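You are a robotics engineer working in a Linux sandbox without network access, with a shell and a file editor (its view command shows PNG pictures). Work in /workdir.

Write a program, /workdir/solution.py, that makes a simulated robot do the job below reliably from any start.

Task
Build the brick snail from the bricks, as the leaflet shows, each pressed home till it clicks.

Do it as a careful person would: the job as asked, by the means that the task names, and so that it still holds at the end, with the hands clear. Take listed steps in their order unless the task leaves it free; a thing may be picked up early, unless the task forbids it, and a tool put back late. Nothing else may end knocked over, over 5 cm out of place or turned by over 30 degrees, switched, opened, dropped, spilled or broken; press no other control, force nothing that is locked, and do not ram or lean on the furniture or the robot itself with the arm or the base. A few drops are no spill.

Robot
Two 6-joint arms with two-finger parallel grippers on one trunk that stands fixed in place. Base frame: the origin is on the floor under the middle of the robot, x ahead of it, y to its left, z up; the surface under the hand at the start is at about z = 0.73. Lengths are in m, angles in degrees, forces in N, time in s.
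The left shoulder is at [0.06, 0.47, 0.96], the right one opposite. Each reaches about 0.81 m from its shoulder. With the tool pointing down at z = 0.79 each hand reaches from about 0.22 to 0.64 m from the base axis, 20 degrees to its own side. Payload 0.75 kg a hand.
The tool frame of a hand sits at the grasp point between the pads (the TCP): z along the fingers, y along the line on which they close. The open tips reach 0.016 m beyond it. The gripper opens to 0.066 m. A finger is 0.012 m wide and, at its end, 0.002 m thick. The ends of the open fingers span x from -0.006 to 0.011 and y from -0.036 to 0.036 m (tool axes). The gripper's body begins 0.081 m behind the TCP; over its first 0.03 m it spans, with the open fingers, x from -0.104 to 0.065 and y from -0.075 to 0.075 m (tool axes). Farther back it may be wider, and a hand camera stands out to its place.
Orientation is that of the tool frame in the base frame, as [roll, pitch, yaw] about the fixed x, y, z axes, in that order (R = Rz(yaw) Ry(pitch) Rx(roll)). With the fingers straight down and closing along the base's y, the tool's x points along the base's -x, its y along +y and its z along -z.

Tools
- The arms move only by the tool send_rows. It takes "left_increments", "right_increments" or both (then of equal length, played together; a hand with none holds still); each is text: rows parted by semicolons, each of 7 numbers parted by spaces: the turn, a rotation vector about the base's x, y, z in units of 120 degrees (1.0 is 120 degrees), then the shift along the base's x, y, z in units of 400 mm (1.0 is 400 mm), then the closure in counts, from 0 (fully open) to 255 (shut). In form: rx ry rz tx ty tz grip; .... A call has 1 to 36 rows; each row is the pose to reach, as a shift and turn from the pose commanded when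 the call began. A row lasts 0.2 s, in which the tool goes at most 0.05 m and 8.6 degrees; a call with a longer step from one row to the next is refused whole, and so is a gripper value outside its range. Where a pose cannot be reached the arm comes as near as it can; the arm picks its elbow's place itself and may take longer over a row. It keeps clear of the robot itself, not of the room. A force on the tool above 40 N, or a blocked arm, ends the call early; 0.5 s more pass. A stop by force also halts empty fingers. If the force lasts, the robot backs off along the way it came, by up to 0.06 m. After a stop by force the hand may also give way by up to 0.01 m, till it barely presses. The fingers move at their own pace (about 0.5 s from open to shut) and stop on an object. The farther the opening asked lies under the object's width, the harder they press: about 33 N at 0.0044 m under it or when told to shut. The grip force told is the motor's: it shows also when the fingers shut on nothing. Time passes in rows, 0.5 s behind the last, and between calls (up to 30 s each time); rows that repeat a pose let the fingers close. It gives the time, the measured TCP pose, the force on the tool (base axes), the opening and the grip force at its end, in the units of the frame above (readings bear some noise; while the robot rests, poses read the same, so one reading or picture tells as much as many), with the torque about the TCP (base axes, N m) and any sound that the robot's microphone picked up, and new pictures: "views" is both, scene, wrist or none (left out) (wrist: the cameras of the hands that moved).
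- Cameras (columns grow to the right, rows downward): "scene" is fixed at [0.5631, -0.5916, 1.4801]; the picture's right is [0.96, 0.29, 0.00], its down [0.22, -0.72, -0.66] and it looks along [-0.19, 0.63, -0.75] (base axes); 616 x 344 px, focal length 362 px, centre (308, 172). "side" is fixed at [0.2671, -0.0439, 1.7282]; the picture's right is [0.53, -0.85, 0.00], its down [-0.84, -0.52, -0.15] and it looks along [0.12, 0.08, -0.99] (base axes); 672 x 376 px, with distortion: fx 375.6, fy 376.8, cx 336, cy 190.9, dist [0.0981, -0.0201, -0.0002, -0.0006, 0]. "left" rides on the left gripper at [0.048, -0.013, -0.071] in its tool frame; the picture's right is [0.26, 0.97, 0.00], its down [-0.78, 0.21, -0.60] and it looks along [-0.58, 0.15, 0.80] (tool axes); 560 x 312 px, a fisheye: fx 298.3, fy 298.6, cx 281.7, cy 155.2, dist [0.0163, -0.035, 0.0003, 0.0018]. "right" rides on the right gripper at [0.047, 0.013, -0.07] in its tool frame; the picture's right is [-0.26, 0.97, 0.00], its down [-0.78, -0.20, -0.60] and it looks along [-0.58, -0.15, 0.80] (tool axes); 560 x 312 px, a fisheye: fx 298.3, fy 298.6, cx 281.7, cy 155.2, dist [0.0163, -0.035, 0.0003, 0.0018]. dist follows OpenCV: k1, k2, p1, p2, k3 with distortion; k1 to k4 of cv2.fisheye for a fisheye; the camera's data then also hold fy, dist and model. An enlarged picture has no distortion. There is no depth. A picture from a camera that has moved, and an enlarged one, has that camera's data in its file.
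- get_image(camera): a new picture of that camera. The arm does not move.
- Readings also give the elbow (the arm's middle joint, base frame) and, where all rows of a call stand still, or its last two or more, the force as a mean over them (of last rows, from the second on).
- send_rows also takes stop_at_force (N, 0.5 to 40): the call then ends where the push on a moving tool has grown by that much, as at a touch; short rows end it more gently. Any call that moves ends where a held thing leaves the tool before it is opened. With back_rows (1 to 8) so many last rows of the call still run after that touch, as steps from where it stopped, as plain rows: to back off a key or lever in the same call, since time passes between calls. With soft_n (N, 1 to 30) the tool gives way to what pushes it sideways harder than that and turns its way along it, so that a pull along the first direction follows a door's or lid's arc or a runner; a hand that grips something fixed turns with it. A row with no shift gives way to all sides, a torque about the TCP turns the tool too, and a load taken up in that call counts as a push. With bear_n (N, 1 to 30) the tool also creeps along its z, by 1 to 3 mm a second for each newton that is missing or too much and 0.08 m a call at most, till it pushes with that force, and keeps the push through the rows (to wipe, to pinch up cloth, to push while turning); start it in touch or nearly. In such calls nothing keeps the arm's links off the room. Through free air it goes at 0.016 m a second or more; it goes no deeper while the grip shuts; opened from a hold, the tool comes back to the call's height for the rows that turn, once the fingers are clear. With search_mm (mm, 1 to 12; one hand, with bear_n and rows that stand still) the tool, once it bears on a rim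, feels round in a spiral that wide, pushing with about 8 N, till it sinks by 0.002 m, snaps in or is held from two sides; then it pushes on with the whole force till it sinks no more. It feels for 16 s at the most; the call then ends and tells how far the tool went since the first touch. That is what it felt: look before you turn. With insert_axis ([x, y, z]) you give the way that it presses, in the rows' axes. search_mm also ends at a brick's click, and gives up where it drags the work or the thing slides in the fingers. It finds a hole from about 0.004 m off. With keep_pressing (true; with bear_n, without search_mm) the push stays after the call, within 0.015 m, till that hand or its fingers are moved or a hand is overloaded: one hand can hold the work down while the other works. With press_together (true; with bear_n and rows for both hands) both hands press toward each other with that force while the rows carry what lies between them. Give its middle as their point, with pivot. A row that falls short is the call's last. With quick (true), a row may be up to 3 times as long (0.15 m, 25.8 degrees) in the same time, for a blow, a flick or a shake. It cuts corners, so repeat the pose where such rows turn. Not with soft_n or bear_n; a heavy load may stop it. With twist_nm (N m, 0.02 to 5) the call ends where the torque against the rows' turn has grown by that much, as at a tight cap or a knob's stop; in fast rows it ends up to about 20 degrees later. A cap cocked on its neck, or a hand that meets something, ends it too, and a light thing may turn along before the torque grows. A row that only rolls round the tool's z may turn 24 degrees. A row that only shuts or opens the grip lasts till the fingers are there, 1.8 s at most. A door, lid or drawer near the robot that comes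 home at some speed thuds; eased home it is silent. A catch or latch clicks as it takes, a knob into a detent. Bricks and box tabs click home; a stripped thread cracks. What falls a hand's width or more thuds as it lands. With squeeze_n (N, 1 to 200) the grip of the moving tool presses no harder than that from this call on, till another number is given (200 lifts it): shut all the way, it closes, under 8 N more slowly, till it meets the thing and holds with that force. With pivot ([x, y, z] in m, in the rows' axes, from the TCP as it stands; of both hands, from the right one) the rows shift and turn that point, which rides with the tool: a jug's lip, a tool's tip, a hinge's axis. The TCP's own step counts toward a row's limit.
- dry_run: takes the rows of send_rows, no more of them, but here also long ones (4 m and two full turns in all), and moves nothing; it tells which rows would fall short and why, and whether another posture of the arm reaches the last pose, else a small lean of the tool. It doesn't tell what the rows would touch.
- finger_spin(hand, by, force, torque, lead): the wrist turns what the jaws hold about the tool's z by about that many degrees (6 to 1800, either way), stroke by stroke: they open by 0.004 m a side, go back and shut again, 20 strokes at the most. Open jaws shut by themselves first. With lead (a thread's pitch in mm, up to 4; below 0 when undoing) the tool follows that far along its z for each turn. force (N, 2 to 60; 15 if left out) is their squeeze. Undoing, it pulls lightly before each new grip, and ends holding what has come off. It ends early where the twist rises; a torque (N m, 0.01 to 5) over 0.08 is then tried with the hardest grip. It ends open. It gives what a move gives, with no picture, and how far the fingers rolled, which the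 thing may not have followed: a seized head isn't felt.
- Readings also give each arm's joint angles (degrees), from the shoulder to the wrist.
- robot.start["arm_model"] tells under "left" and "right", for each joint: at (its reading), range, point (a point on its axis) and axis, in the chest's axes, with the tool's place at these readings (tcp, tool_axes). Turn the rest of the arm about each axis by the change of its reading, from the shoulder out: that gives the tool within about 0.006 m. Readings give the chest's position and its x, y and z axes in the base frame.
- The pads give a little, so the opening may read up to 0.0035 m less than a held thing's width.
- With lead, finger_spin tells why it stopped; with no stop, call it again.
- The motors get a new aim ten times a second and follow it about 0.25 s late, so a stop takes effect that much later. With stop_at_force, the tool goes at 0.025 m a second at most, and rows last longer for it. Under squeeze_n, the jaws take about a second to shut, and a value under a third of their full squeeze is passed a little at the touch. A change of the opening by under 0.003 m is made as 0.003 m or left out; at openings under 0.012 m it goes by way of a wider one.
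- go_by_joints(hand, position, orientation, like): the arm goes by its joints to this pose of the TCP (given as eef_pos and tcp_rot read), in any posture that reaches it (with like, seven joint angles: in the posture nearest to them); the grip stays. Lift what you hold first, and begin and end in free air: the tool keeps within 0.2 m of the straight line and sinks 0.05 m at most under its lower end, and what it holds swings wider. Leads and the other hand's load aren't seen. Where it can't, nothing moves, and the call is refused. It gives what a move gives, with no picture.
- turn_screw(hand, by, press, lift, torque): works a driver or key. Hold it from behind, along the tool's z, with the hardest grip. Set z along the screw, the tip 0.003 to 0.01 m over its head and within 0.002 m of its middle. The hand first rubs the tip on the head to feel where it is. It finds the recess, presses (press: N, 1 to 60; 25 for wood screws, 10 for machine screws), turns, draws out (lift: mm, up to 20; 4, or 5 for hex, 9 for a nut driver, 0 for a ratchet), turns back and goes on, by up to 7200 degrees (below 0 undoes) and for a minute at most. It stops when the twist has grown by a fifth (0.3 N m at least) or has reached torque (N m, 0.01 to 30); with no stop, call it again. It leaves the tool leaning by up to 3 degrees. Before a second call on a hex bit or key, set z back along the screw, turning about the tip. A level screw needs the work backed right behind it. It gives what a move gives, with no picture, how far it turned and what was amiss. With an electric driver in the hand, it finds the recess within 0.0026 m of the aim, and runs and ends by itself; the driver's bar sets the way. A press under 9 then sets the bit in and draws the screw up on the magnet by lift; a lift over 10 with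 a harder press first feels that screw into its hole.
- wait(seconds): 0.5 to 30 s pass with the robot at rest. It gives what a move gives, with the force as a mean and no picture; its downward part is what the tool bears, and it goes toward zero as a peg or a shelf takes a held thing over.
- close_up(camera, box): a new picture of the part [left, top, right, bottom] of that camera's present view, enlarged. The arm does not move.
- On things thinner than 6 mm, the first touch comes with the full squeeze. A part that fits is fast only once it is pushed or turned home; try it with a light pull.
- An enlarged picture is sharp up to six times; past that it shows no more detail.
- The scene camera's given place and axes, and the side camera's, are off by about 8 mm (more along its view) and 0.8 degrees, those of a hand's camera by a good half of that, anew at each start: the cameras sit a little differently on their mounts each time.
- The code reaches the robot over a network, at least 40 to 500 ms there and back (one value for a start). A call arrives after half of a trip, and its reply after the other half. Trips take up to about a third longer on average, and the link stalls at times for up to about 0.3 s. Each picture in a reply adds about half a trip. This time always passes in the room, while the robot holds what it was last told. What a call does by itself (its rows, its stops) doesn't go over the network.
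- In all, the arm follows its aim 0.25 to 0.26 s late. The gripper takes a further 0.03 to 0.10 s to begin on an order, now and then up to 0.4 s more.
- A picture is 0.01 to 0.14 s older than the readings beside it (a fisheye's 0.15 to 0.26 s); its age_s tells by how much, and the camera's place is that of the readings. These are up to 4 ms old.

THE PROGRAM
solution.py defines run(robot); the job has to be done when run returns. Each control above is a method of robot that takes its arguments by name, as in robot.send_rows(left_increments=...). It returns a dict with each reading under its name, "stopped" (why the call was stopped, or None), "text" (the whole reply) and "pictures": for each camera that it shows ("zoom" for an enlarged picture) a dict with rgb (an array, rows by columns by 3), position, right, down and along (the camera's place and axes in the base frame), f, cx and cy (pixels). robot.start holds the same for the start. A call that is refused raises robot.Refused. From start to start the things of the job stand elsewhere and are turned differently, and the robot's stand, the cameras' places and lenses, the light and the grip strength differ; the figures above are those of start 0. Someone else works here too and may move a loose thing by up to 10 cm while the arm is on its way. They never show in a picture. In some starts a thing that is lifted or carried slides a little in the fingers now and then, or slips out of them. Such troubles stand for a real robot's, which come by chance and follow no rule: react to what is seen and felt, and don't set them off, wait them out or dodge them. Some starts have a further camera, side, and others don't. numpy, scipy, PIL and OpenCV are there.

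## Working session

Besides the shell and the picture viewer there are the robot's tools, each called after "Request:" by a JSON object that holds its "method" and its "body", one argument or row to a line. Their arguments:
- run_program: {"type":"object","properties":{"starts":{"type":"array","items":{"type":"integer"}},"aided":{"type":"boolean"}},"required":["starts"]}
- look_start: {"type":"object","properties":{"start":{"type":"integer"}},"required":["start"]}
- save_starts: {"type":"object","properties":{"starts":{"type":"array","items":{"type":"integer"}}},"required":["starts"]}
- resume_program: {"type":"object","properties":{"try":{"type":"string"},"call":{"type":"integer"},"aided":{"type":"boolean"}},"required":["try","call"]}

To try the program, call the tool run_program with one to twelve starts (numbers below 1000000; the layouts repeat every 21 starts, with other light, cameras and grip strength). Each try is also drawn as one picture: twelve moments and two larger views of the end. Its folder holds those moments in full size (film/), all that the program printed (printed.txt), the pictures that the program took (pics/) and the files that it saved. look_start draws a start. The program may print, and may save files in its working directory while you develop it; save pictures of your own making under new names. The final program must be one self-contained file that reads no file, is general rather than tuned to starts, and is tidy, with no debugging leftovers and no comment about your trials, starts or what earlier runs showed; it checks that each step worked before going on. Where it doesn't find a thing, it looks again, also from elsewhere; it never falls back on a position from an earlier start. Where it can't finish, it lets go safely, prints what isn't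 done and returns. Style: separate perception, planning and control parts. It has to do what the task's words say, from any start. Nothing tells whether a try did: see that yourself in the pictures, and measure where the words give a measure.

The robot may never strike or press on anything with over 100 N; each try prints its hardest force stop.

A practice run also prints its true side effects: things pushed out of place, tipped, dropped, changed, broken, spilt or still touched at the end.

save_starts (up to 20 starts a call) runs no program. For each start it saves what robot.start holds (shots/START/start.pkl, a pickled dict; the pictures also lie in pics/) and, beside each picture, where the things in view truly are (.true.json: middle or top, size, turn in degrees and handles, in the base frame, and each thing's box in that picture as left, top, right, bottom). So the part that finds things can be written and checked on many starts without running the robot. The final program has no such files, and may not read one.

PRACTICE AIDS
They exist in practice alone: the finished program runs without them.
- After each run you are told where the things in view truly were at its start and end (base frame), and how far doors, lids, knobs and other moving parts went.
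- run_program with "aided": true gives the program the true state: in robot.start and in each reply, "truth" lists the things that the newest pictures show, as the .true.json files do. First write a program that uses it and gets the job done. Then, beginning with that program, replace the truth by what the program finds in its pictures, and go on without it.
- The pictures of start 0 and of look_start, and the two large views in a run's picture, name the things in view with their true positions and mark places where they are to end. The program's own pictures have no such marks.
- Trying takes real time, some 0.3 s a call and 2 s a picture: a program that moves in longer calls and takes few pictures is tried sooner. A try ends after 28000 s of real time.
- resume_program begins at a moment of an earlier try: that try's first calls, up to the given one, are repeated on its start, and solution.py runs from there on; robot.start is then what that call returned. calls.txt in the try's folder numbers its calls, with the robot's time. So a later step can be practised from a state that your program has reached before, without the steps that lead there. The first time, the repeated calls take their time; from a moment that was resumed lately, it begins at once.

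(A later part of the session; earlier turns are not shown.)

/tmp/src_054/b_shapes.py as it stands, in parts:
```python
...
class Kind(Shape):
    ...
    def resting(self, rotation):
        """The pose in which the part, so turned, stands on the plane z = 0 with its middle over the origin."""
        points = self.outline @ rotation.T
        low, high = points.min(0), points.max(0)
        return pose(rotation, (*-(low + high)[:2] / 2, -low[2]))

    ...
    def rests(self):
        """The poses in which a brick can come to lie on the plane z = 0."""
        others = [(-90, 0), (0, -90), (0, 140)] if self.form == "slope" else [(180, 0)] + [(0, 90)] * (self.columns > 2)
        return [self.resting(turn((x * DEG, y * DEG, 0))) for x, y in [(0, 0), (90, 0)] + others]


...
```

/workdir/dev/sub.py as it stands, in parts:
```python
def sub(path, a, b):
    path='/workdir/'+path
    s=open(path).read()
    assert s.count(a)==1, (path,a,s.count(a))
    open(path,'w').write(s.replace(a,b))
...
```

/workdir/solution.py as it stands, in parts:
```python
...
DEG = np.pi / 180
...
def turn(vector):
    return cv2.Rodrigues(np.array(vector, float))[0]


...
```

```bash
cd /workdir; cat src/i_hand.py
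```

```text
# ======================================================================================
# Control: taking, carrying and setting bricks.
# ======================================================================================

HOVER, RESTING, HOME, FLUSH = 6.5 * MM, 4.2 * MM, 2.2 * MM, 0.7 * MM
HARDEST_PUSH = 32
UNMOVED = covariance(8 * MM, 0.3 * MM, 0.05 * DEG, 1.5 * DEG)
LEVEL = covariance(10 * MM, 0.5 * MM, 0.1 * DEG, 5 * DEG)
ANYHOW = covariance(10 * MM, 5 * MM, 6 * DEG, 8 * DEG)


class Hand(Arm):
    """An arm at work on the layout.

    `load` is the piece in its fingers, `held` that piece's pose in the tool, `rest` the way it is to be set down.
    """

    def __init__(self, robot, side, layout):
        super().__init__(robot, side)
        self.layout = layout
        self.load = self.held = self.held_score = self.rest = None
        self.has_bearings = self.tried_put_down = False
        outward = np.sign(self.chain.shoulder[1])
        self.ready = flat_pose(0.3, 0.42 * outward, 0.98, 0) @ DOWN
        self.parked = self._post(70 * DEG * outward, 0.22, 0.98)
        bearings = np.array([10, -15, -40, -62]) * DEG * outward
        self.lookouts = [self._post(bearing, span, 1.0)
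                         for span, fan in ((0.25, bearings), (0.52, bearings[::-1])) for bearing in fan]

    def _post(self, bearing, span, height):
        return flat_pose(*self.chain.shoulder[:2], height, bearing) @ shift(span) @ DOWN

    def travel(self, goal, pace=1.0):
        """Goes up, across and down to the goal, no higher than the things on the way call for."""
        points = hand_points(self.opening)
        if self.load:
            points = np.r_[points, apply(self.held, self.load.kind.corners)]
        start = self.tool
        height = passing_height(self.chain, self.layout, start, goal, points)
        way = [raised(frame, height - frame[2, 3]) for frame in (start, goal) if height > frame[2, 3]]
        self.go(*way, goal, pace=pace)
        self.check_load()

    @property
    def empty(self):
        return self.opening < 8 * MM

    def check_load(self):
        if self.load and self.empty:
            raise Setback(f"the {self.load} is not in the hand")

    def slip_pose(self):
        """Where the load was if it has just slipped out: the arm runs on for a moment after that."""
        back = (self.came_from - self.tool)[:3, 3]
        return shift(*unit(back) * min(norm(back) / 2, 60 * MM)) @ self.tool @ self.held

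    def stand_by(self):
        if self.miss(self.ready) > 0.03:
            self.go(raised(self.tool, max(0.87 - self.tool[2, 3], 0)), self.ready)

    def park(self):
        if self.miss(self.parked) > 0.03:
            self.stand_by()
            self.go(self.parked)

    def sight(self, view, bodies, guess, radius, screens=(), unsure=LEVEL):
        """Fits a group within `radius` of the guess. Returns the fit if it is good enough."""
        kind, fits = bodies[0][0], []
        turnable = radius > 10 * MM and (kind.symmetry or toppled(guess))
        yaws = np.arange(-2, 3) * min(5 * DEG, 2 * MM / kind.half[0]) if turnable else [0]
        for rise, view.glare in ((0, 0), (0, GLARE), (6 * MM, GLARE), (-6 * MM, GLARE)):
            middle = raised(guess, rise)
            search = Search(view, apply(middle, UP * (kind.height + 2 * MM)), radius, norm(kind.half) + 25 * MM, GRAIN)
            tries = [search.best(bodies, nudged(middle, np.r_[0, 0, 0, UP * yaw]), screens) for yaw in yaws]
            fit = self.measure(view, bodies, max(tries, key=lambda found: found[0])[1], unsure, 3 * MM, screens)
            fit = self.measure(view, bodies, view.frame @ fit.pose, unsure, 1 * MM, screens)
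            if kind is PLATE and radius > PITCH / 2:
                counted = count_studs(view, bodies, fit.pose, guess, screens)
                fit = self.measure(view, bodies, view.frame @ counted, unsure, 1 * MM, screens)
            log('    sight', kind.form, kind.columns, 'rise', rise, '%.2f %.2f n%d' % (fit.score, fit.stud_score, fit.count), fmt(difference(view.frame @ fit.pose, guess))) #D
            if fit.count > 30 and fit.score > GOOD_FIT:
                return fit
            if fit.count > 30 and fit.score > FAIR_FIT and (fit.stud_score > 0.6 or toppled(guess)):
                fits.append(fit)
        fits or save(draw(view, bodies, fit.pose), 'lost') #D
        return max(fits, key=lambda fit: fit.score, default=None)

    def locate(self, piece, radius):
        """Looks for a piece and notes where it is, with what lies next to it. Returns the view and its pose in that."""
        view = self.look()
        if piece.astray and piece.kind is not PLATE:
            return self.locate_stray(view, piece, radius)
        bodies = self.layout.model() if piece.kind is PLATE else piece.kind.alone
        fit = self.sight(view, bodies, piece.pose, radius)
        if not fit:
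            self.layout.doubted.append(piece.pose)
            raise Setback(f"the {piece} is not where it was seen")
        save(draw(view, bodies, fit.pose), 'locate') #D
        self.learn(view, fit, piece.pose, UNMOVED)
        found = levelled(view.frame @ fit.pose, piece.pose[2, 3])
        moved = found[:3, 3] - piece.pose[:3, 3]
        piece.pose = found
        for other in self.layout.loose:
            gap = apart(other.pose, found) - norm(other.kind.half) - norm(piece.kind.half)
            if other is not piece and gap < 30 * MM:
                other.pose = shift(*moved) @ other.pose
        return view, fit.pose

    def locate_stray(self, view, piece, radius):
        kind, flat = piece.kind, piece.on_the_table
        plate = inverse(view.frame) @ self.layout.plate.pose if flat else self.see_model(view)
        screens = [(shape, plate @ at) for shape, at in self.layout.model()]
        fit = self.sight(view, kind.alone, piece.pose, radius, screens, LEVEL if flat else ANYHOW)
        if not fit:
            self.layout.lose(piece, piece.pose)
            raise Setback(f"the {piece} does not lie as it was seen")
        save(draw(view, kind.alone, fit.pose), 'stray') #D
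        if flat:
            self.learn(view, fit, piece.pose, UNMOVED)
        found = view.frame @ fit.pose
        sunk = max(TABLE - apply(found, kind.outline)[:, 2].min(), 0)
        piece.pose = kind.settled(found) if flat else raised(found, sunk)
        return view, fit.pose

    def see_model(self, view):
        """The plate's pose in a view, as seen if enough of it shows and else as reckoned."""
        model, plate = self.layout.model(), self.layout.plate
        shows = len(edges_in_sight(view, model, inverse(view.frame) @ plate.pose).point) > 400
        fit = shows and self.sight(view, model, plate.pose, 20 * MM)
        if fit:
            self.learn(view, fit, plate.pose, UNMOVED)
            plate.pose = view.frame @ fit.pose
        return inverse(view.frame) @ plate.pose

    def look_for(self, piece, spot, viewpoint):
        """Looks round a spot for a brick like this one that is not among the known ones; see find_stray."""
        self.grip(FULL_OPENING)
        self.travel(viewpoint)
        view = self.look()
        plate, view.glare = self.see_model(view), 0
        dump_view(self, view, piece, spot, plate) #D
        for other in self.layout.loose:
            view.block(apply(inverse(view.frame) @ other.pose, other.kind.outline), grow=8)
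        found = find_stray(view, piece, spot, self.layout.model(), plate)
        f = found[1]; log('  SEEK', piece, spot, '%.0f' % found[0], None if f is None else (f[:3, 3], f[2, :3])); save(draw(view, piece.kind.alone, np.eye(4) if f is None else inverse(view.frame) @ f), 'seek') #D
        return found

    def take_bearings(self):
        """Finds the camera's place on the hand and a first correction of the joints, over a brick."""
        self.stand_by()
        self.grip(FULL_OPENING)
        views = [self.look()]
        piece, tools = plan_bearings(self.chain, self.layout)
        for tool in tools:
            self.travel(tool)
            views.append(self.look())
        self.mount = fit_mount(views, self.mount, self.opening)
        log('  mount', self.mount[:3, 3]) #D
        self.locate(piece, 35 * MM)
        self.has_bearings = True

    def take(self, piece, grasp):
        """Brings the open fingers round a piece by sight and shuts them on it.

        Returns False if, seen from near by, the piece is out of reach for this grasp.
        """
        self.grip(grasp.opening)
        self.travel(raised(piece.pose @ grasp.tool, 55 * MM))
        self.layout.foiled.append(piece.pose @ grasp.tool)
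        self.locate(piece, 28 * MM)
        if not within_reach(self.chain, piece.pose @ grasp.tool):
            log('  BEYOND', (self.chain.solve(piece.pose @ grasp.tool) - self.chain.bias) / DEG) #D
            return False
        self.go(raised(piece.pose @ grasp.tool, 24 * MM), pace=0.6)
        self.locate(piece, 6 * MM)
        if not self.dip(piece.pose @ grasp.tool, 17 * MM):
            raise Setback(f"the fingers do not get down to the {piece}")
        seen = inverse(self.tool) @ piece.pose
        self.grip(0)
        log('    shut', self.opening, self.squeeze) #D
        self.load, self.held, self.held_score, self.rest = piece, between_the_pads(seen, piece.kind), 0.66, grasp.rest
        self.tried_put_down = False
        self.check_load()
        return True

    def pick_up(self, piece, grasp):
        if not self.take(piece, grasp):
            return False
        if piece.astray and tilt_of(piece.pose) < 15 * DEG:
            self.check_loose()
        self.layout.loose.remove(piece)
        self.go(raised(self.tool, 28 * MM), pace=0.5)
        self.check_load()
        self.see_load(self.look())
        self.layout.foiled.pop()
        return True

    def check_loose(self):
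        """Lifts a brick a little off the model. If the model comes with it, the brick is left there and pressed."""
        piece, start = self.load, self.tool
        self.go(raised(start, 10 * MM), pace=0.4)
        if self.see_site(6 * MM, 28 * MM, stuck_at=inverse(self.layout.plate.pose) @ piece.pose):
            self.go(start, pace=0.3, into_touch=True)
            self.let_go()
            self.layout.lose(piece, piece.pose)
            self.press_from_above(self.layout.missing()[0])
            raise Setback(f"the {piece} sticks on the model")

    def see_load(self, view):
        """Finds how the brick lies in the fingers; it may have slid."""
        fit = fit_held(view, self.load.kind, self.mount, self.held, self.held_score - 0.08)
        log('    held %.2f n%d' % (fit.score, fit.count), fmt(difference(self.mount @ fit.pose, self.held))) #D
        if fit.score < (0.36 if norm(difference(self.mount @ fit.pose, self.held)[:3]) < 1.5 * MM else 0.5):
            save(draw(view, self.load.kind.alone, fit.pose), 'badheld') #D
            raise Setback(f"the {self.load} does not lie right in the hand")
        self.held, self.held_score = self.mount @ fit.pose, fit.score

    def let_go(self):
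        """Opens a little, so as not to touch anything else, and draws the fingers out upward."""
        margin = 4.5 * MM if self.load.kind is PLATE else 9 * MM
        self.grip(self.opening + margin)
        self.load = None
        self.go(raised(self.tool, 30 * MM), pace=0.5)

    def put_down(self, target):
        """Sets the brick on the table and lets go once the table carries it."""
        piece, self.tried_put_down = self.load, True
        self.layout.foiled.append(target @ inverse(self.held))
        self.travel(raised(target, 30 * MM) @ inverse(self.held))
        with suppress(Setback):
            self.see_load(self.look())
        for depth in (3 * MM, 6 * MM, 10 * MM):
            goal = raised(target, -depth) @ inverse(self.held)
            self.go(goal, pace=0.3, into_touch=True)
            if self.tool[2, 3] > goal[2, 3] + 1.8 * MM:
                break
        self.check_load()
        self.layout.foiled.pop()
        piece.pose = piece.kind.settled(self.tool @ self.held)
        self.layout.loose = self.layout.without(piece).loose + [piece]
        self.let_go()

    def slide_plate(self, goal):
        """Pinches the plate by its studs and slides it over the table."""
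        plate, solve = self.layout.plate, self.chain.solve
        grasp = next((grasp for grasp in grasps(self.chain, self.layout, plate)
                      if within_reach(self.chain, goal @ grasp.tool)
                      and abs(solve(goal @ grasp.tool) - solve(plate.pose @ grasp.tool))[5] < np.pi), None)
        if not grasp:
            raise Setback("the plate cannot be taken hold of")
        log('  plate grasp', grasp.cost, fmt(difference(grasp.tool, DOWN))) #D
        if not self.take(plate, grasp):
            return
        self.go(raised(goal, 1 * MM) @ inverse(self.held), pace=0.3, into_touch=True)
        self.go(raised(goal, -1 * MM) @ inverse(self.held), into_touch=True)
        plate.pose = levelled(self.tool @ self.held)
        self.let_go()
        self.locate(plate, 20 * MM)
        self.layout.foiled.pop()

    def drag(self, piece, touch, move):
        """Rests the shut fingers lightly on a brick and draws it over the table."""
        self.grip(40 * MM)
        self.travel(raised(piece.pose @ touch, 45 * MM))
        self.layout.foiled.append(piece.pose @ touch)
        self.locate(piece, 28 * MM)
        self.grip(0)
        self.settle(raised(piece.pose @ touch, 12 * MM), 2 * MM)
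        pressed = raised(piece.pose @ touch, -3 * MM)
        self.go(pressed, pace=0.3, into_touch=True)
        self.go(shift(*move) @ pressed, pace=0.2, into_touch=True)
        self.go(raised(self.tool, 30 * MM), pace=0.5)

    def see_site(self, *radii, stuck_at=None):
        """Finds the held brick and the plate in one picture. Returns whether the plate hangs on the brick."""
        self.check_load()
        view, plate, model = self.look(), self.layout.plate, self.layout.model()
        self.see_load(view)
        brick = inverse(self.mount) @ self.held
        screens = [(self.load.kind, brick)]
        if stuck_at is not None and hangs_on(view, model, brick, stuck_at, screens):
            return True
        fits = (self.sight(view, model, plate.pose, radius, screens) for radius in radii)
        fit = next(filter(None, fits), None)
        if not fit:
            raise Setback("the plate is not where it was seen")
        save(draw(view, self.load.kind.alone, brick, draw(view, model, fit.pose, screens=screens), (255, 0, 255)), 'site') #D
        self.learn(view, fit, plate.pose, UNMOVED)
        plate.pose = view.frame @ fit.pose
        return False

    def offset(self, target):
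        log('    REL', fmt(difference(inverse(self.layout.plate.pose) @ self.tool @ self.held, target))) #D
        return offset_from(self.layout.plate.pose @ target, self.tool @ self.held, self.load.kind)

    def find_studs(self, place, target):
        """Sets the held brick down again and again, until it sinks onto its studs."""
        layout, aim, touched = self.layout, target, None
        away = layout.plate.pose[:3, :3] @ open_side(layout, place)

        def tool_at(height):
            return layout.plate.pose @ raised(aim, height) @ inverse(self.held)

        self.travel(raised(self.run_up(tool_at(HOVER), away), 27 * MM))
        self.see_site(28 * MM)
        for attempt in range(30):
            if self.popped:
                raise Setback("a brick of the model has come loose")
            self.go(*[] if touched is None else [raised(touched, 7 * MM)], self.run_up(tool_at(HOVER), away), pace=0.4)
            if self.see_site(6 * MM, 28 * MM, stuck_at=None if touched is None else aim):
                log('  HANGS') #D
                self.go(touched, pace=0.3, into_touch=True)
                return self.press_held()
            self.swoop(tool_at(HOVER), tool_at(2.2 * MM), tool_at(RESTING), max(0.6 - 0.1 * attempt, 0.35))
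            if "click" in self.sounds:
                log('  SET', place, 'attempts', attempt + 1, self.sounds) #D
                return self.push(0)
            sideways, height = self.offset(aim)
            if sideways < 1.3 * MM or height < 3 * MM:
                if self.sinks(aim):
                    log('  SET', place, 'attempts', attempt + 1, self.sounds) #D
                    return None
                if place.kind is ROUND:
                    aim = self.apparent(target)
            touched = self.tool
        raise Setback(f"the {self.load} does not find its studs")

    def apparent(self, target):
        """Where the round brick will seem to be once it is on its target.

        It is too small to tell its distance from the camera, but while it rests on the stud its height shows the error.
        """
        ray = (inverse(self.layout.plate.pose) @ self.tool @ (self.held - self.mount))[:3, 3]
        error = self.offset(target)[1] - RESTING
        log('    APPARENT', ray * error / ray[2] / MM) #D
        return shift(*ray * error / ray[2]) @ target if abs(error) < 3.8 * MM else target

    def sinks(self, target):
        """Leans on the brick where it has landed. Returns whether its studs have taken it in.

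        Nothing is heard while a picture is taken, so the brick is given time to click before that.
        """
        if self.load.kind is ROUND:
            return self.ease_in()
        self.push(min(1.1 * self.squeeze, 24))
        if "click" not in self.sounds:
            self.hold_still()
        if "click" not in self.sounds:
            self.see_site(6 * MM, 28 * MM)
        if "click" in self.sounds or sum(self.offset(target)) > 3.5 * MM:
            self.push(0)
            return "click" in self.sounds
        self.press_held()
        if "click" not in self.sounds:
            self.see_site(6 * MM, 28 * MM)
        return "click" in self.sounds or self.offset(target)[1] < HOME

    def press_held(self):
        if self.load.kind is ROUND:
            self.ease_in()
        else:
            self.press(min(1.2 * self.squeeze, HARDEST_PUSH))

    def ease_in(self):
        """Presses a round brick harder step by step, as long as it gives. Returns whether it did.

        It stands on the overhang, which bears little: so the push leans toward the neck.
        """
        heights = []
        for force in np.arange(2, 12, 1.2):
            self.push(force, self.layout.plate.pose[:3, :3] @ (-0.2, 0, -1))
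            heights.append(self.tool[2, 3])
            stuck = len(heights) > 3 and heights[-4] - heights[-1] < 0.6 * MM
            if self.sounds or stuck or heights[0] - heights[-1] > 7 * MM:
                break
        self.push(0)
        return "click" in self.sounds or heights[0] - heights[-1] > 1.2 * MM

    def press(self, most):
        """Presses harder step by step until something is heard."""
        floor = self.tool[2, 3] - 9 * MM
        for force in np.arange(min(most, 20), most + 1, 3):
            if not self.sounds and norm(self.force) < 34 and self.tool[2, 3] > floor:
                self.push(force)
        self.push(0)

    def set_brick(self, place):
        """Sets the held brick on its studs and presses it."""
        targets = seatings(self.chain, self.layout, place, inverse(self.held))
        if not targets:
            raise Setback(f"the {self.load} cannot be set as it is held")
        self.sounds = ""
        self.find_studs(place, targets[0][1])

    def go_over(self, place):
        """Goes above a built brick. Returns the tool's pose, in the plate's frame, for pressing on its studs."""
        plate = self.layout.plate
        holds = [shift(*pressing_spot(place)) @ twin @ shift(z=FINGER_TIP) @ DOWN
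                 for twin in (ROUND if place.kind is ROUND else FOUR).twins()]
        hold = min(holds, key=lambda hold: norm(self.chain.solve(plate.pose @ hold) - self.joints))
        self.travel(raised(plate.pose @ hold, 30 * MM))
        return hold

    def press_from_above(self, place):
        """Presses on a brick's studs with the finger ends. Returns whether something clicked."""
        plate = self.layout.plate
        self.grip(0 if place.kind is ROUND else PITCH - 2 * MM)
        hold = self.go_over(place)
        self.locate(plate, 12 * MM)
        self.settle(raised(plate.pose @ hold, 9 * MM), 1.8 * MM)
        self.sounds = ""
        self.go(raised(plate.pose @ hold, -1 * MM), pace=0.2, into_touch=True)
        if place.kind is ROUND:
            self.ease_in()
        else:
            self.press(HARDEST_PUSH)
        self.go(raised(self.tool, 30 * MM), pace=0.5)
        return "click" in self.sounds

    def inspect(self, place):
        """How far a built brick stands above its place; infinitely far if it is not seen there."""
        self.grip(FULL_OPENING)
        if self.miss(raised(self.layout.plate.pose @ place.pose, 60 * MM)) > 20 * MM:
            self.go_over(place)
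        view, plate = self.locate(self.layout.plate, 12 * MM)
        return misfit(view, self.layout.model(), plate, place)
```

```bash
cd /workdir; cat > /tmp/ed.py <<'EOF'
import sys; sys.path.insert(0,'dev')
from sub import sub
sub('src/b_shapes.py', '''        others = [(-90, 0), (0, -90), (0, 140)] if self.form == "slope" else [(180, 0)] + [(0, 90)] * (self.columns > 2)
        return [self.resting(turn((x * DEG, y * DEG, 0))) for x, y in [(0, 0), (90, 0)] + others]
''', '''        others = {"slope": [(-90, 0), (0, -90), (0, 140)], "brick": [(180, 0)] + [(0, 90)] * (self.columns > 2)}
        return [self.resting(turn((x * DEG, y * DEG, 0))) for x, y in [(0, 0), (90, 0)] + others.get(self.form, [])]
''')
EOF
python3 /tmp/ed.py; grep -n "rests()" src/*.py; dev/mk.sh final; awk 'length>120' solution.py | head; grep -n "log(\|save(\|draw(\|open(\|#D\|dump_\|checkpoint" solution.py | head; wc -l solution.py; diff /tmp/final_054.py solution.py
```

```text
src/e_finding.py:237:    for rest in kind.rests():
built
340:    def log(self):
341:        return np.log(self.rgb.astype(np.float32) + 10)
2613:    def withdraw(self):
2638:    job.withdraw()
2639 solution.py
256,257c256,257
<         others = [(-90, 0), (0, -90), (0, 140)] if self.form == "slope" else [(180, 0)] + [(0, 90)] * (self.columns > 2)
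<         return [self.resting(turn((x * DEG, y * DEG, 0))) for x, y in [(0, 0), (90, 0)] + others]
---
>         others = {"slope": [(-90, 0), (0, -90), (0, 140)], "brick": [(180, 0)] + [(0, 90)] * (self.columns > 2)}
>         return [self.resting(turn((x * DEG, y * DEG, 0))) for x, y in [(0, 0), (90, 0)] + others.get(self.form, [])]
656c656,659
<     """How far a built brick stands above its place, with the plate at this pose in the camera's frame."""
---
>     """How far a built brick stands above its place, with the plate at this pose in the camera's frame.
> 
>     One that stands cocked on its studs counts as resting on top of them.
>     """
658,663c661,672
<     fits = []
<     for rise in np.arange(0, 4.6, 1.5) * MM:
<         guess = plate @ raised(place.pose, rise)
<         prior = guess, spread(guess, 0.4 * MM, 2 * MM, 1.5 * DEG, 0.5 * DEG)
<         fits.append(refine(view, place.kind.alone, guess, 0.8 * MM, prior, screens))
<     fit = max(fits, key=lambda fit: fit.score)
---
> 
>     def best_fit(tilts, looseness):
>         guesses = [plate @ raised(place.pose, rise) @ pose(turn(tilt))
>                    for rise in np.arange(0, 4.6, 1.5) * MM for tilt in tilts]
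>         priors = [(guess, spread(guess, 0.4 * MM, 2 * MM, looseness, 0.5 * DEG)) for guess in guesses]
>         return max((refine(view, place.kind.alone, prior[0], 0.8 * MM, prior, screens) for prior in priors),
>                    key=lambda fit: fit.score)
> 
>     cocks = np.diag(np.r_[np.minimum(2 * MM / place.kind.half[::-1], 7 * DEG), 0])[:2]
>     fit, cocked = best_fit(np.zeros((1, 3)), 1.5 * DEG), best_fit(np.r_[cocks, -cocks], 3 * DEG)
>     if cocked.score > max(fit.score + 0.1, FAIR_FIT) and tilt_of(inverse(plate) @ cocked.pose) > 3 * DEG:
>         return STUD_HEIGHT
2102a2112,2113
>         if piece.astray and tilt_of(piece.pose) < 15 * DEG:
>             self.check_loose()
2108a2120,2130
> 
>     def check_loose(self):
>         """Lifts a brick a little off the model. If the model comes with it, the brick is left there and pressed."""
>         piece, start = self.load, self.tool
>         self.go(raised(start, 10 * MM), pace=0.4)
>         if self.see_site(6 * MM, 28 * MM, stuck_at=inverse(self.layout.plate.pose) @ piece.pose):
>             self.go(start, pace=0.3, into_touch=True)
>             self.let_go()
>             self.layout.lose(piece, piece.pose)
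>             self.press_from_above(self.layout.missing()[0])
>             raise Setback(f"the {piece} sticks on the model")
```

```bash
cd /workdir; cat src/e_finding.py
```

```text
# ======================================================================================
# Perception: finding the plate, the bricks and the free table in a view from above.
# ======================================================================================

AREA_NEAR, AREA_FAR, AREA_SIDE = 0.14, 0.80, 0.53
AREA = np.array(list(itertools.product(np.linspace(AREA_NEAR + 0.02, AREA_FAR - 0.02, 40),
                                       np.linspace(0.03 - AREA_SIDE, AREA_SIDE - 0.03, 60), [TABLE])))
GRAIN = 0.8 * MM
GLARE = 0.5
STUD_LEVEL = TABLE + BRICK_HEIGHT + STUD_HEIGHT
BOX = MM * box_corners((-52, -52, 0), (52, 52, 78))
# Middles and half sizes of the room kept round the box and round the sticker that juts out over its near edge.
BOX_AND_STICKER = MM * np.array([((0, 0), (60, 60)), ((-62, 0), (26, 46))])

TINTS = dict(white=(0, 0, 0), black=(0, 0, 0),
             yellow=(0.54, 0.26, -0.8), red=(0.81, -0.35, -0.47), blue=(-0.65, -0.1, 0.75))

Sighting = namedtuple("Sighting", "kind pose tint score")
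Litter = namedtuple("Litter", "spot tint")
Census = namedtuple("Census", "plate loose ground")


def zoom_boxes(view):
    """Parts of a fixed camera's picture that cover the work area finely enough when enlarged."""
    grid = AREA[view.shows(view.pixels(AREA), 0)]
    pixels, scales = view.pixels(grid), view.focal / np.linalg.norm(grid - view.frame[:3, 3], axis=1)
    boxes = []
    while len(pixels):
        first = pixels[:, 1].argmin()
        size, margin = np.minimum(view.size * GRAIN * scales[first], view.size), 15 * MM * scales[first]
        band = pixels[:, 1] < pixels[first, 1] + size[1] - 2 * margin
        low = np.clip(np.array([pixels[band, 0].min(), pixels[first, 1]]) - margin, 0, view.size - size)
        high = low + size
        done = ((pixels >= np.where(low > 0, low + margin - 1, -1))
                & (pixels <= np.where(high < view.size - 0.5, high - margin, np.inf))).all(1)
        boxes.append([round(value) for value in (*low, *high)])
        pixels, scales = pixels[~done], scales[~done]
    return boxes


def from_above(views):
    """Joins views from one place into the picture that a camera there would take looking straight down."""
    eye = views[0].frame[:3, 3]
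    size = round(2 * AREA_SIDE / GRAIN), round((AREA_FAR - AREA_NEAR) / GRAIN)
    top = View(dict(rgb=np.zeros((*size[::-1], 3)), position=eye, right=(0, -1, 0), down=(-1, 0, 0), along=-UP,
                    f=(eye[2] - TABLE) / GRAIN, cx=(AREA_SIDE - eye[1]) / GRAIN, cy=(AREA_FAR - eye[0]) / GRAIN), GLARE)
    total = np.zeros((*size[::-1], 4), np.float32)
    for view in views:
        inside = np.pad(view.blocked[1:-1, 1:-1] == 0, 1).astype(np.uint8)
        weight = np.minimum(cv2.distanceTransform(inside, cv2.DIST_L2, 3), 25)[..., None]
        layers = np.concatenate([view.rgb * weight, weight], -1)
        total += cv2.warpPerspective(layers, np.linalg.inv(top.rays()) @ view.rays(), size)
    top.rgb = (total[..., :3] / np.maximum(total[..., 3:], 1e-3)).clip(0, 255).astype(np.uint8)
    top.blocked = cv2.dilate((total[..., 3] < 1).astype(np.uint8), np.ones((5, 5)))
    return top


def stud_spots(top):
    """Places in a view from above that look like a stud, the clearest first."""
    scale = top.focal / (top.frame[2, 3] - STUD_LEVEL)
    gx, gy = (slope.mean(2) for slope in top.slopes)
    response = np.zeros_like(gx)
    for angle in np.arange(16) * np.pi / 8:
        cos, sin = np.float32([np.cos(angle), np.sin(angle)])
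        across, sideways = gx * cos + gy * sin, np.abs(gy * cos - gx * sin)
        for radius, sign in ((STUD_INNER, 1), (STUD_OUTER, -1)):
            clean = np.maximum(np.maximum(sign * across, -GLARE * sign * across) - 0.7 * sideways - 0.004, 0)
            back = np.float32([[1, 0, -radius * scale * cos], [0, 1, -radius * scale * sin]])
            response += cv2.warpAffine(clean / (clean + 0.03), back, tuple(top.size)) / 32
    rows, columns = np.nonzero((response == cv2.dilate(response, np.ones((15, 15))))
                               & (response > 0.27) & (top.blocked == 0))
    order = np.argsort(-response[rows, columns])
    return top.ground(np.c_[columns, rows][order], STUD_LEVEL)


def fit_level(view, bodies, guess, slack):
    """Refines the pose of a group that lies level on the table; the guess is in the base frame."""
    seen = inverse(view.frame) @ guess
    prior = seen, spread(seen, 10 * MM, 8 * MM, 1 * DEG, 8 * DEG)
    return refine(view, bodies, refine(view, bodies, seen, slack, prior).pose, 1 * MM, prior)


def on_the_table(view, frame):
    """The pose on the table that looks most like this pose in the camera's frame."""
    found = view.frame @ frame
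    return flat_pose(*view.ground(view.project(frame[:3, 3]), TABLE), yaw_of(found))


def mostly_seen(view, kind, frame):
    return view.shows(view.project(apply(frame, kind.point))).mean() > 0.7


def best_turn(search, kind, step):
    yaws = np.arange(0, kind.symmetry, step) if kind.symmetry else [0]
    return max((search.best(kind.alone, flat_pose(*search.spot[:2], TABLE, yaw)) for yaw in yaws),
               key=lambda found: found[0])


def find_plate(top, spots, model):
    """Looks for the plate, with what is built on it, where studs are crowded. Returns its fit or None.

    Half of its studs fit just as well a quarter turn round, so all four ways are compared.
    """
    best = -np.inf, None
    for _ in range(3):
        close = np.linalg.norm(spots[:, None] - spots, axis=2) < 70 * MM
        if len(spots) == 0 or close.sum(1).max() < 12:
            break
        crowd = close[close.sum(1).argmax()]
        middle = np.r_[spots[crowd, :2].mean(0), TABLE + PLATE_HEIGHT + 2 * MM]
        _, guess = best_turn(Search(top, middle, 70 * MM, 0.13, 1.2 * MM), PLATE, 1.5 * DEG)
        seen = fit_level(top, PLATE.alone, guess, 3 * MM).pose
        for quarters in TWO.twins():
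            fit = fit_level(top, model, top.frame @ count_studs(top, model, seen @ quarters, guess), 1 * MM)
            weight = evidence(top, model, fit.pose)
            log('    plate? %.2f %.0f' % (fit.score, weight), (top.frame @ fit.pose)[:3, 3]) #D
            if fit.score > 0.36 and mostly_seen(top, PLATE, fit.pose) and weight > best[0]:
                best = weight, fit
        if best[1] is not None and best[1].score > GOOD_FIT:
            break
        spots = spots[~crowd]
    return best[1]


def colours_of(view, kind, frame):
    """The logarithmic colours of the pixels that a brick covers at this pose in the camera's frame."""
    inner = (kind.corners - kind.corners.mean(0)) * 0.85 + kind.corners.mean(0)
    mask = np.zeros_like(view.blocked)
    cv2.fillConvexPoly(mask, cv2.convexHull(view.project(apply(frame, inner)).astype(np.int32)), 1)
    return view.log[mask > 0]


def hues(colours):
    return colours - colours.mean(-1, keepdims=True)


def tint_of(colours):
    """The hue of the more vivid of these colours: a vector, of unit length unless they are pale."""
    vividness = np.linalg.norm(hues(colours), axis=1)
    tint = np.median(hues(colours)[vividness >= np.median(vividness)], axis=0)
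    return tint / max(norm(tint), 0.6)


def find_brick(top, spot):
    """Tries every kind of brick round a spot. Returns the kind that fits best and its fit."""
    search = Search(top, spot - 2 * MM * UP, 27 * MM, 62 * MM, GRAIN)
    fits = [(kind, fit_level(top, kind.alone, best_turn(search, kind, 2.4 * MM / kind.half[0])[1], 2.5 * MM))
            for kind in (ROUND, TWO, SLOPE, THREE, FOUR)]
    return max(fits, key=lambda option: (option[1].score - 0.38) * option[1].count)


def find_parts(top, model):
    """Sightings of the plate and of the upright bricks, and the view with all these blocked out."""
    spots, found = stud_spots(top), []
    top = copy.copy(top)
    top.blocked = top.blocked.copy()

    def note(kind, fit, bodies):
        found.append(Sighting(kind, on_the_table(top, fit.pose), tint_of(colours_of(top, kind, fit.pose)), fit.score))
        for shape, place in bodies:
            top.block(apply(fit.pose @ place, np.r_[shape.corners, shape.studs]), grow=2)

    fit = find_plate(top, spots, model)
    if fit:
        note(PLATE, fit, model)
    for spot in spots[top.shows(top.pixels(spots))][:160]:
        for _ in range(2):
            if not top.shows(top.pixels(spot)):
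                break
            kind, fit = find_brick(top, spot)
            if fit.score < 0.53 or fit.stud_score < 0.4 or not mostly_seen(top, kind, fit.pose):
                break
            note(kind, fit, kind.alone)
    return found, top


def merged(known, fresh):
    """Adds what only a further view shows, shifted by as much as the two views differ on the things round it."""
    gaps = np.array([[apart(a.pose, b.pose) + (a.kind is not b.kind or norm(a.tint - b.tint) > 0.6)
                      for b in fresh] for a in known]).reshape(len(known), len(fresh))
    pairs = [(known[i], fresh[j]) for i, j in zip(*linear_sum_assignment(np.minimum(gaps, 0.06))) if gaps[i, j] < 0.06]
    result = list(known)
    for sighting in fresh:
        if any(sighting is b for _, b in pairs):
            continue
        if pairs:
            weights = [1 / (apart(b.pose, sighting.pose) ** 2 + 0.05 ** 2) ** 2 for _, b in pairs]
            offset = np.average([a.pose[:3, 3] - b.pose[:3, 3] for a, b in pairs], axis=0, weights=weights)
            sighting = sighting._replace(pose=shift(*offset) @ sighting.pose)
        rivals = [other for other in result
                  if apart(other.pose, sighting.pose) < other.kind.half[1] + sighting.kind.half[1] - 6 * MM]
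        if all(other.kind.half[0] < sighting.kind.half[0] for other in rivals):
            result = [other for other in result if not any(other is rival for rival in rivals)] + [sighting]
    return result


def among(frame, others):
    return sum(apart(frame, other) < 20 * MM for other in others)


def allot(sightings, places, doubted):
    """Pairs sightings with the places that still need a brick. Those at doubted poses are the last choice."""
    def cost(sighting, place):
        if sighting.kind is not place.kind:
            return 9
        return norm(sighting.tint - TINTS[place.colour]) - sighting.score + 0.5 * among(sighting.pose, doubted)

    costs = np.array([[cost(sighting, place) for place in places]
                      for sighting in sightings]).reshape(len(sightings), len(places))
    return [Piece(places[j].colour, places[j].kind, sightings[i].pose)
            for i, j in zip(*linear_sum_assignment(np.minimum(costs, 0.3))) if costs[i, j] < 0.3]


def has_colour(view, piece, frame):
    """Whether most of what a piece would cover, at this pose in the camera's frame, has its colour."""
    if not view.shows(view.project(apply(frame, piece.kind.core))):
        return False
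    colours = colours_of(view, piece.kind, frame)
    tints = hues(colours) / np.maximum(np.linalg.norm(hues(colours), axis=1, keepdims=True), 1.1)
    alike = np.linalg.norm(tints - TINTS[piece.colour], axis=1) < 0.45
    dark = colours.mean(1) < np.percentile(view.log[::8, ::8].mean(2), 75) - 0.9
    return (alike & {"black": dark, "white": ~dark}.get(piece.colour, True)).mean() > 0.5


def stray_guesses(view, piece, spot, columns):
    """Poses round a spot, on the table or on the columns, at which the edges of a brick fit best; level and leaning."""
    kind, searches, guesses = piece.kind, [], []
    for step in itertools.product(np.arange(-2, 3) * 32 * MM, repeat=2):
        corners = spot + (*step, 0) + box_corners((-12 * MM, -12 * MM, 0), (12 * MM, 12 * MM, 0))
        for level in set(np.max([np.where(level_gaps(corners, c) < 0, c.top, TABLE)
                                 for c in columns], axis=0).round(3)):
            foot = np.r_[spot[:2] + step, level]
            if view.shows(view.pixels(foot + 15 * MM * UP)):
                searches.append((foot, Search(view, foot + 15 * MM * UP, 17 * MM, norm(kind.half) + 30 * MM, GRAIN)))
    for rest in kind.rests():
        yaws = np.arange(0, 2 * np.pi if abs(rest[2, 2]) < 0.9 else kind.symmetry or DEG,
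                         min(3 * MM / kind.half[0], 12 * DEG))
        tries = [search.best(kind.alone, flat_pose(*foot, yaw) @ rest, most=120)
                 for foot, search in searches for yaw in yaws]
        ranked = (guess for _, guess in sorted(tries, key=lambda found: -found[0]))
        guesses += itertools.islice((guess for guess in ranked
                                     if has_colour(view, piece, inverse(view.frame) @ guess)), 8)
    tilts = 14 * DEG * np.array([(0, 0, 0), (1, 0, 0), (-1, 0, 0), (0, 1, 0), (0, -1, 0)])
    return [nudged(guess @ shift(*kind.core), np.r_[0, 0, 0, tilt]) @ shift(*-kind.core)
            for guess in guesses for tilt in tilts]


def find_stray(view, piece, spot, model, plate):
    """Looks round a spot for a brick that may lie anyhow: (the weight of the evidence, its pose or None).

    `plate` is the model's pose in the camera's frame. What a guess would hide of the model counts against it.
    """
    kind, best = piece.kind, (12, None)
    screens = [(shape, plate @ at) for shape, at in model]
    inside = kind.core + 0.6 * (kind.outline - kind.core)
    unscreened = evidence(view, model, plate)
    for guess in stray_guesses(view, piece, spot, [column_of(shape, view.frame @ at) for shape, at in screens]):
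        seen = inverse(view.frame) @ guess
        for slack in (4 * MM, 2 * MM, 1 * MM):
            fit = refine(view, kind.alone, seen, slack, (seen, spread(seen, 6 * MM, 6 * MM, 8 * DEG, 8 * DEG)), screens)
            seen = fit.pose
        free = all(shape.depth(apply(inverse(at) @ seen, inside)).max() < 0 for shape, at in screens)
        if free and fit.score > FAIR_FIT and has_colour(view, piece, seen):
            weight = (evidence(view, kind.alone, seen, screens)
                      + min(evidence(view, model, plate, [(kind, seen)]) - unscreened, 0))
            find_stray.all.append((weight, fit, norm(tint_of(colours_of(view, kind, seen)) - TINTS[piece.colour]))) #D
            best = max(best, (weight, view.frame @ seen), key=lambda found: found[0])
    return best
find_stray.all = [] #D


class Ground:
    """A map of where the table is bare but for the parts.

    It is made from a view `top`, and from `rest`, the same with the parts blocked out.
    `blocks` are the dark boxes that stand on the table, `litter` is what is small and unknown there.
    """

    CELL = 5 * GRAIN

    def __init__(self, top, rest, sightings, earlier=None):
        ticks = np.arange(AREA_NEAR, AREA_FAR, self.CELL), np.arange(-AREA_SIDE, AREA_SIDE, self.CELL)
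        self.grid = np.stack(np.broadcast_arrays(ticks[0][:, None], ticks[1], TABLE), -1)
        pixels = top.pixels(self.grid)
        slope = np.sqrt(sum((part ** 2).mean(2) for part in gradients(top.log, 1.5)))
        smooth = (lookup(cv2.dilate(slope, np.ones((5, 5))), pixels) < 0.024) & top.shows(pixels)
        labels = cv2.connectedComponents(self._grown(smooth, -8 * MM).astype(np.uint8), connectivity=4)[1]
        bare, parts = np.zeros_like(smooth), np.zeros_like(smooth)
        for sighting in sightings:
            gaps = level_gaps(self.grid, column_of(sighting.kind, sighting.pose))
            votes = np.bincount(labels[gaps < 40 * MM], minlength=2)[1:]
            bare |= (labels == votes.argmax() + 1) & (votes.max() > 0)
            parts |= gaps < 22 * MM
        grey = cv2.GaussianBlur(top.log.mean(2), (0, 0), 2)
        dark = (grey < np.median(lookup(grey, pixels)[bare | parts]) - 0.45).astype(np.uint8) & (top.blocked == 0)
        strays = np.unique(labels[~self._hull(parts) | (lookup(dark, pixels) > 0)])
        bare = self._grown(self._grown(bare | (labels > 0) & ~np.isin(labels, strays), 14 * MM), -6 * MM)
        table = self._hull(bare)
        self.extent = self._grown(self._hull(parts), 60 * MM) | (earlier.extent if earlier else False)
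        self.ever_clear = self._grown(bare | parts & table, -8 * MM) | (earlier.ever_clear if earlier else False)
        free = (bare | parts & table) & self.extent
        self._room = self._depth(free) - self._depth(~free)
        self.litter = self._litter(rest, pixels, bare)
        shade = (lookup(dark, pixels) > 0) & smooth & ~parts
        self.blocks = self._blocks(top, shade, table & ~bare, top.shows(pixels)) or (earlier.blocks if earlier else [])

    def _litter(self, rest, pixels, bare):
        """Small patches on the table whose colour is neither its own nor that of a shadow on it."""
        colours = lookup(cv2.GaussianBlur(rest.log, (0, 0), 1.5), pixels)
        off = colours - np.median(colours[bare], axis=0)
        unlike = (np.linalg.norm(hues(off), axis=2) > 0.09) | (off.mean(2) < -0.7)
        patches = self._patches(self._grown(unlike & rest.shows(pixels), -1.2 * self.CELL))
        return [Litter(self.grid[patch].mean(0), tint_of(colours[patch])) for patch in patches
                if 3 <= patch.sum() < (70 * MM / self.CELL) ** 2 and self.ever_clear[patch].mean() > 0.5]

    def _blocks(self, top, dark, covered, shown):
        """Boxes, each put where its outline takes in most of a dark patch and least of the bare table."""
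        blocks = []
        for patch in self._patches(self._grown(self._grown(dark, -10 * MM), 14 * MM)):
            if (patch & covered).sum() > (40 * MM / self.CELL) ** 2:
                votes = patch - 0.03 * shown - self.ever_clear
                spots = self.grid[::2, ::2][self._grown(patch, 30 * MM)[::2, ::2]]
                spot = max(spots, key=lambda spot: votes[self._outline(top, spot + BOX)].sum())
                log('  box?', spot, '%.2f' % (patch[self._outline(top, spot + BOX) & shown].mean()), patch[self._outline(top, spot + BOX)].sum()) #D
                if patch[self._outline(top, spot + BOX) & shown].mean() > 0.4:
                    blocks += [Column(shift(*spot[:2] + at), half, TABLE + BOX[-1, 2] + 2 * MM)
                               for at, half in BOX_AND_STICKER]
        return blocks

    def _outline(self, top, corners):
        """The cells that a convex body hides in a view from above."""
        cells = (top.ground(top.pixels(corners), TABLE) - self.grid[0, 0])[:, 1::-1] / self.CELL
        return cv2.fillConvexPoly(np.zeros(self.grid.shape[:2], np.uint8),
                                  cv2.convexHull(np.rint(cells).astype(np.int32)), 1) > 0

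    def _depth(self, mask):
        """For each cell of a region: how far it is from the nearest cell outside."""
        return np.minimum(cv2.distanceTransform(mask.astype(np.uint8), cv2.DIST_L2, 5), 250) * self.CELL

    def _grown(self, mask, by):
        return self._depth(~mask) <= by if by > 0 else self._depth(mask) > -by

    @staticmethod
    def _patches(mask):
        count, labels = cv2.connectedComponents(mask.astype(np.uint8))
        return (labels == label for label in range(1, count))

    @staticmethod
    def _hull(mask):
        hull = np.zeros(mask.shape, np.uint8)
        if mask.any():
            cv2.fillConvexPoly(hull, cv2.convexHull(cv2.findNonZero(mask.astype(np.uint8))), 1)
        return hull > 0

    def _read(self, field, points):
        cells = np.rint((points[..., :2] - self.grid[0, 0, :2]) / self.CELL).astype(int)
        cells = cells.clip(0, np.array(field.shape) - 1)
        return field[cells[..., 0], cells[..., 1]]

    def room(self, points):
        """How far inside the bare table these points lie."""
        return self._read(self._room, points)

    def gap(self, points):
        """How far these points are from the nearest block."""
        return np.min([np.ones(points.shape[:-1])] + [level_gaps(points, block) for block in self.blocks], axis=0)

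    def spots(self, radius):
        spots = self.grid[::4, ::4].reshape(-1, 3)
        return spots[self.room(spots) > radius]


def survey(tops, model, places, doubted, ground):
    """Takes in views from above, one after the other, until the plate and a brick for each place are found."""
    sightings, views, plate = [], [], None
    for top in tops:
        fresh, rest = find_parts(top, model)
        views.append((len(fresh), top, rest))
        if plate and plate.score < GOOD_FIT and any(seen.kind is PLATE and seen.score > plate.score for seen in fresh):
            sightings = [seen for seen in sightings if seen.kind is not PLATE]
        sightings = merged(sightings, fresh)
        plate = max((seen for seen in sightings if seen.kind is PLATE), key=lambda seen: seen.score, default=None)
        loose = allot(sightings, places, doubted)
        log('  SURVEY', len(fresh), len(sightings), len(loose), 'of', len(places), bool(plate), ['%.2f' % seen.score for seen in fresh]); draw_top(top, fresh) #D
        all_there = len(loose) == len(places) and not any(among(piece.pose, doubted) for piece in loose)
        if all_there and plate and plate.score > GOOD_FIT:
            break
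    _, top, rest = max(views, key=lambda view: view[0])
    return plate and Census(plate.pose, loose, Ground(top, rest, sightings, ground))
```

```bash
cd /workdir; cp solution.py /tmp/final_059.py; rm -rf /tmp/src_059; cp -r src /tmp/src_059
```

```text
(no output)
```

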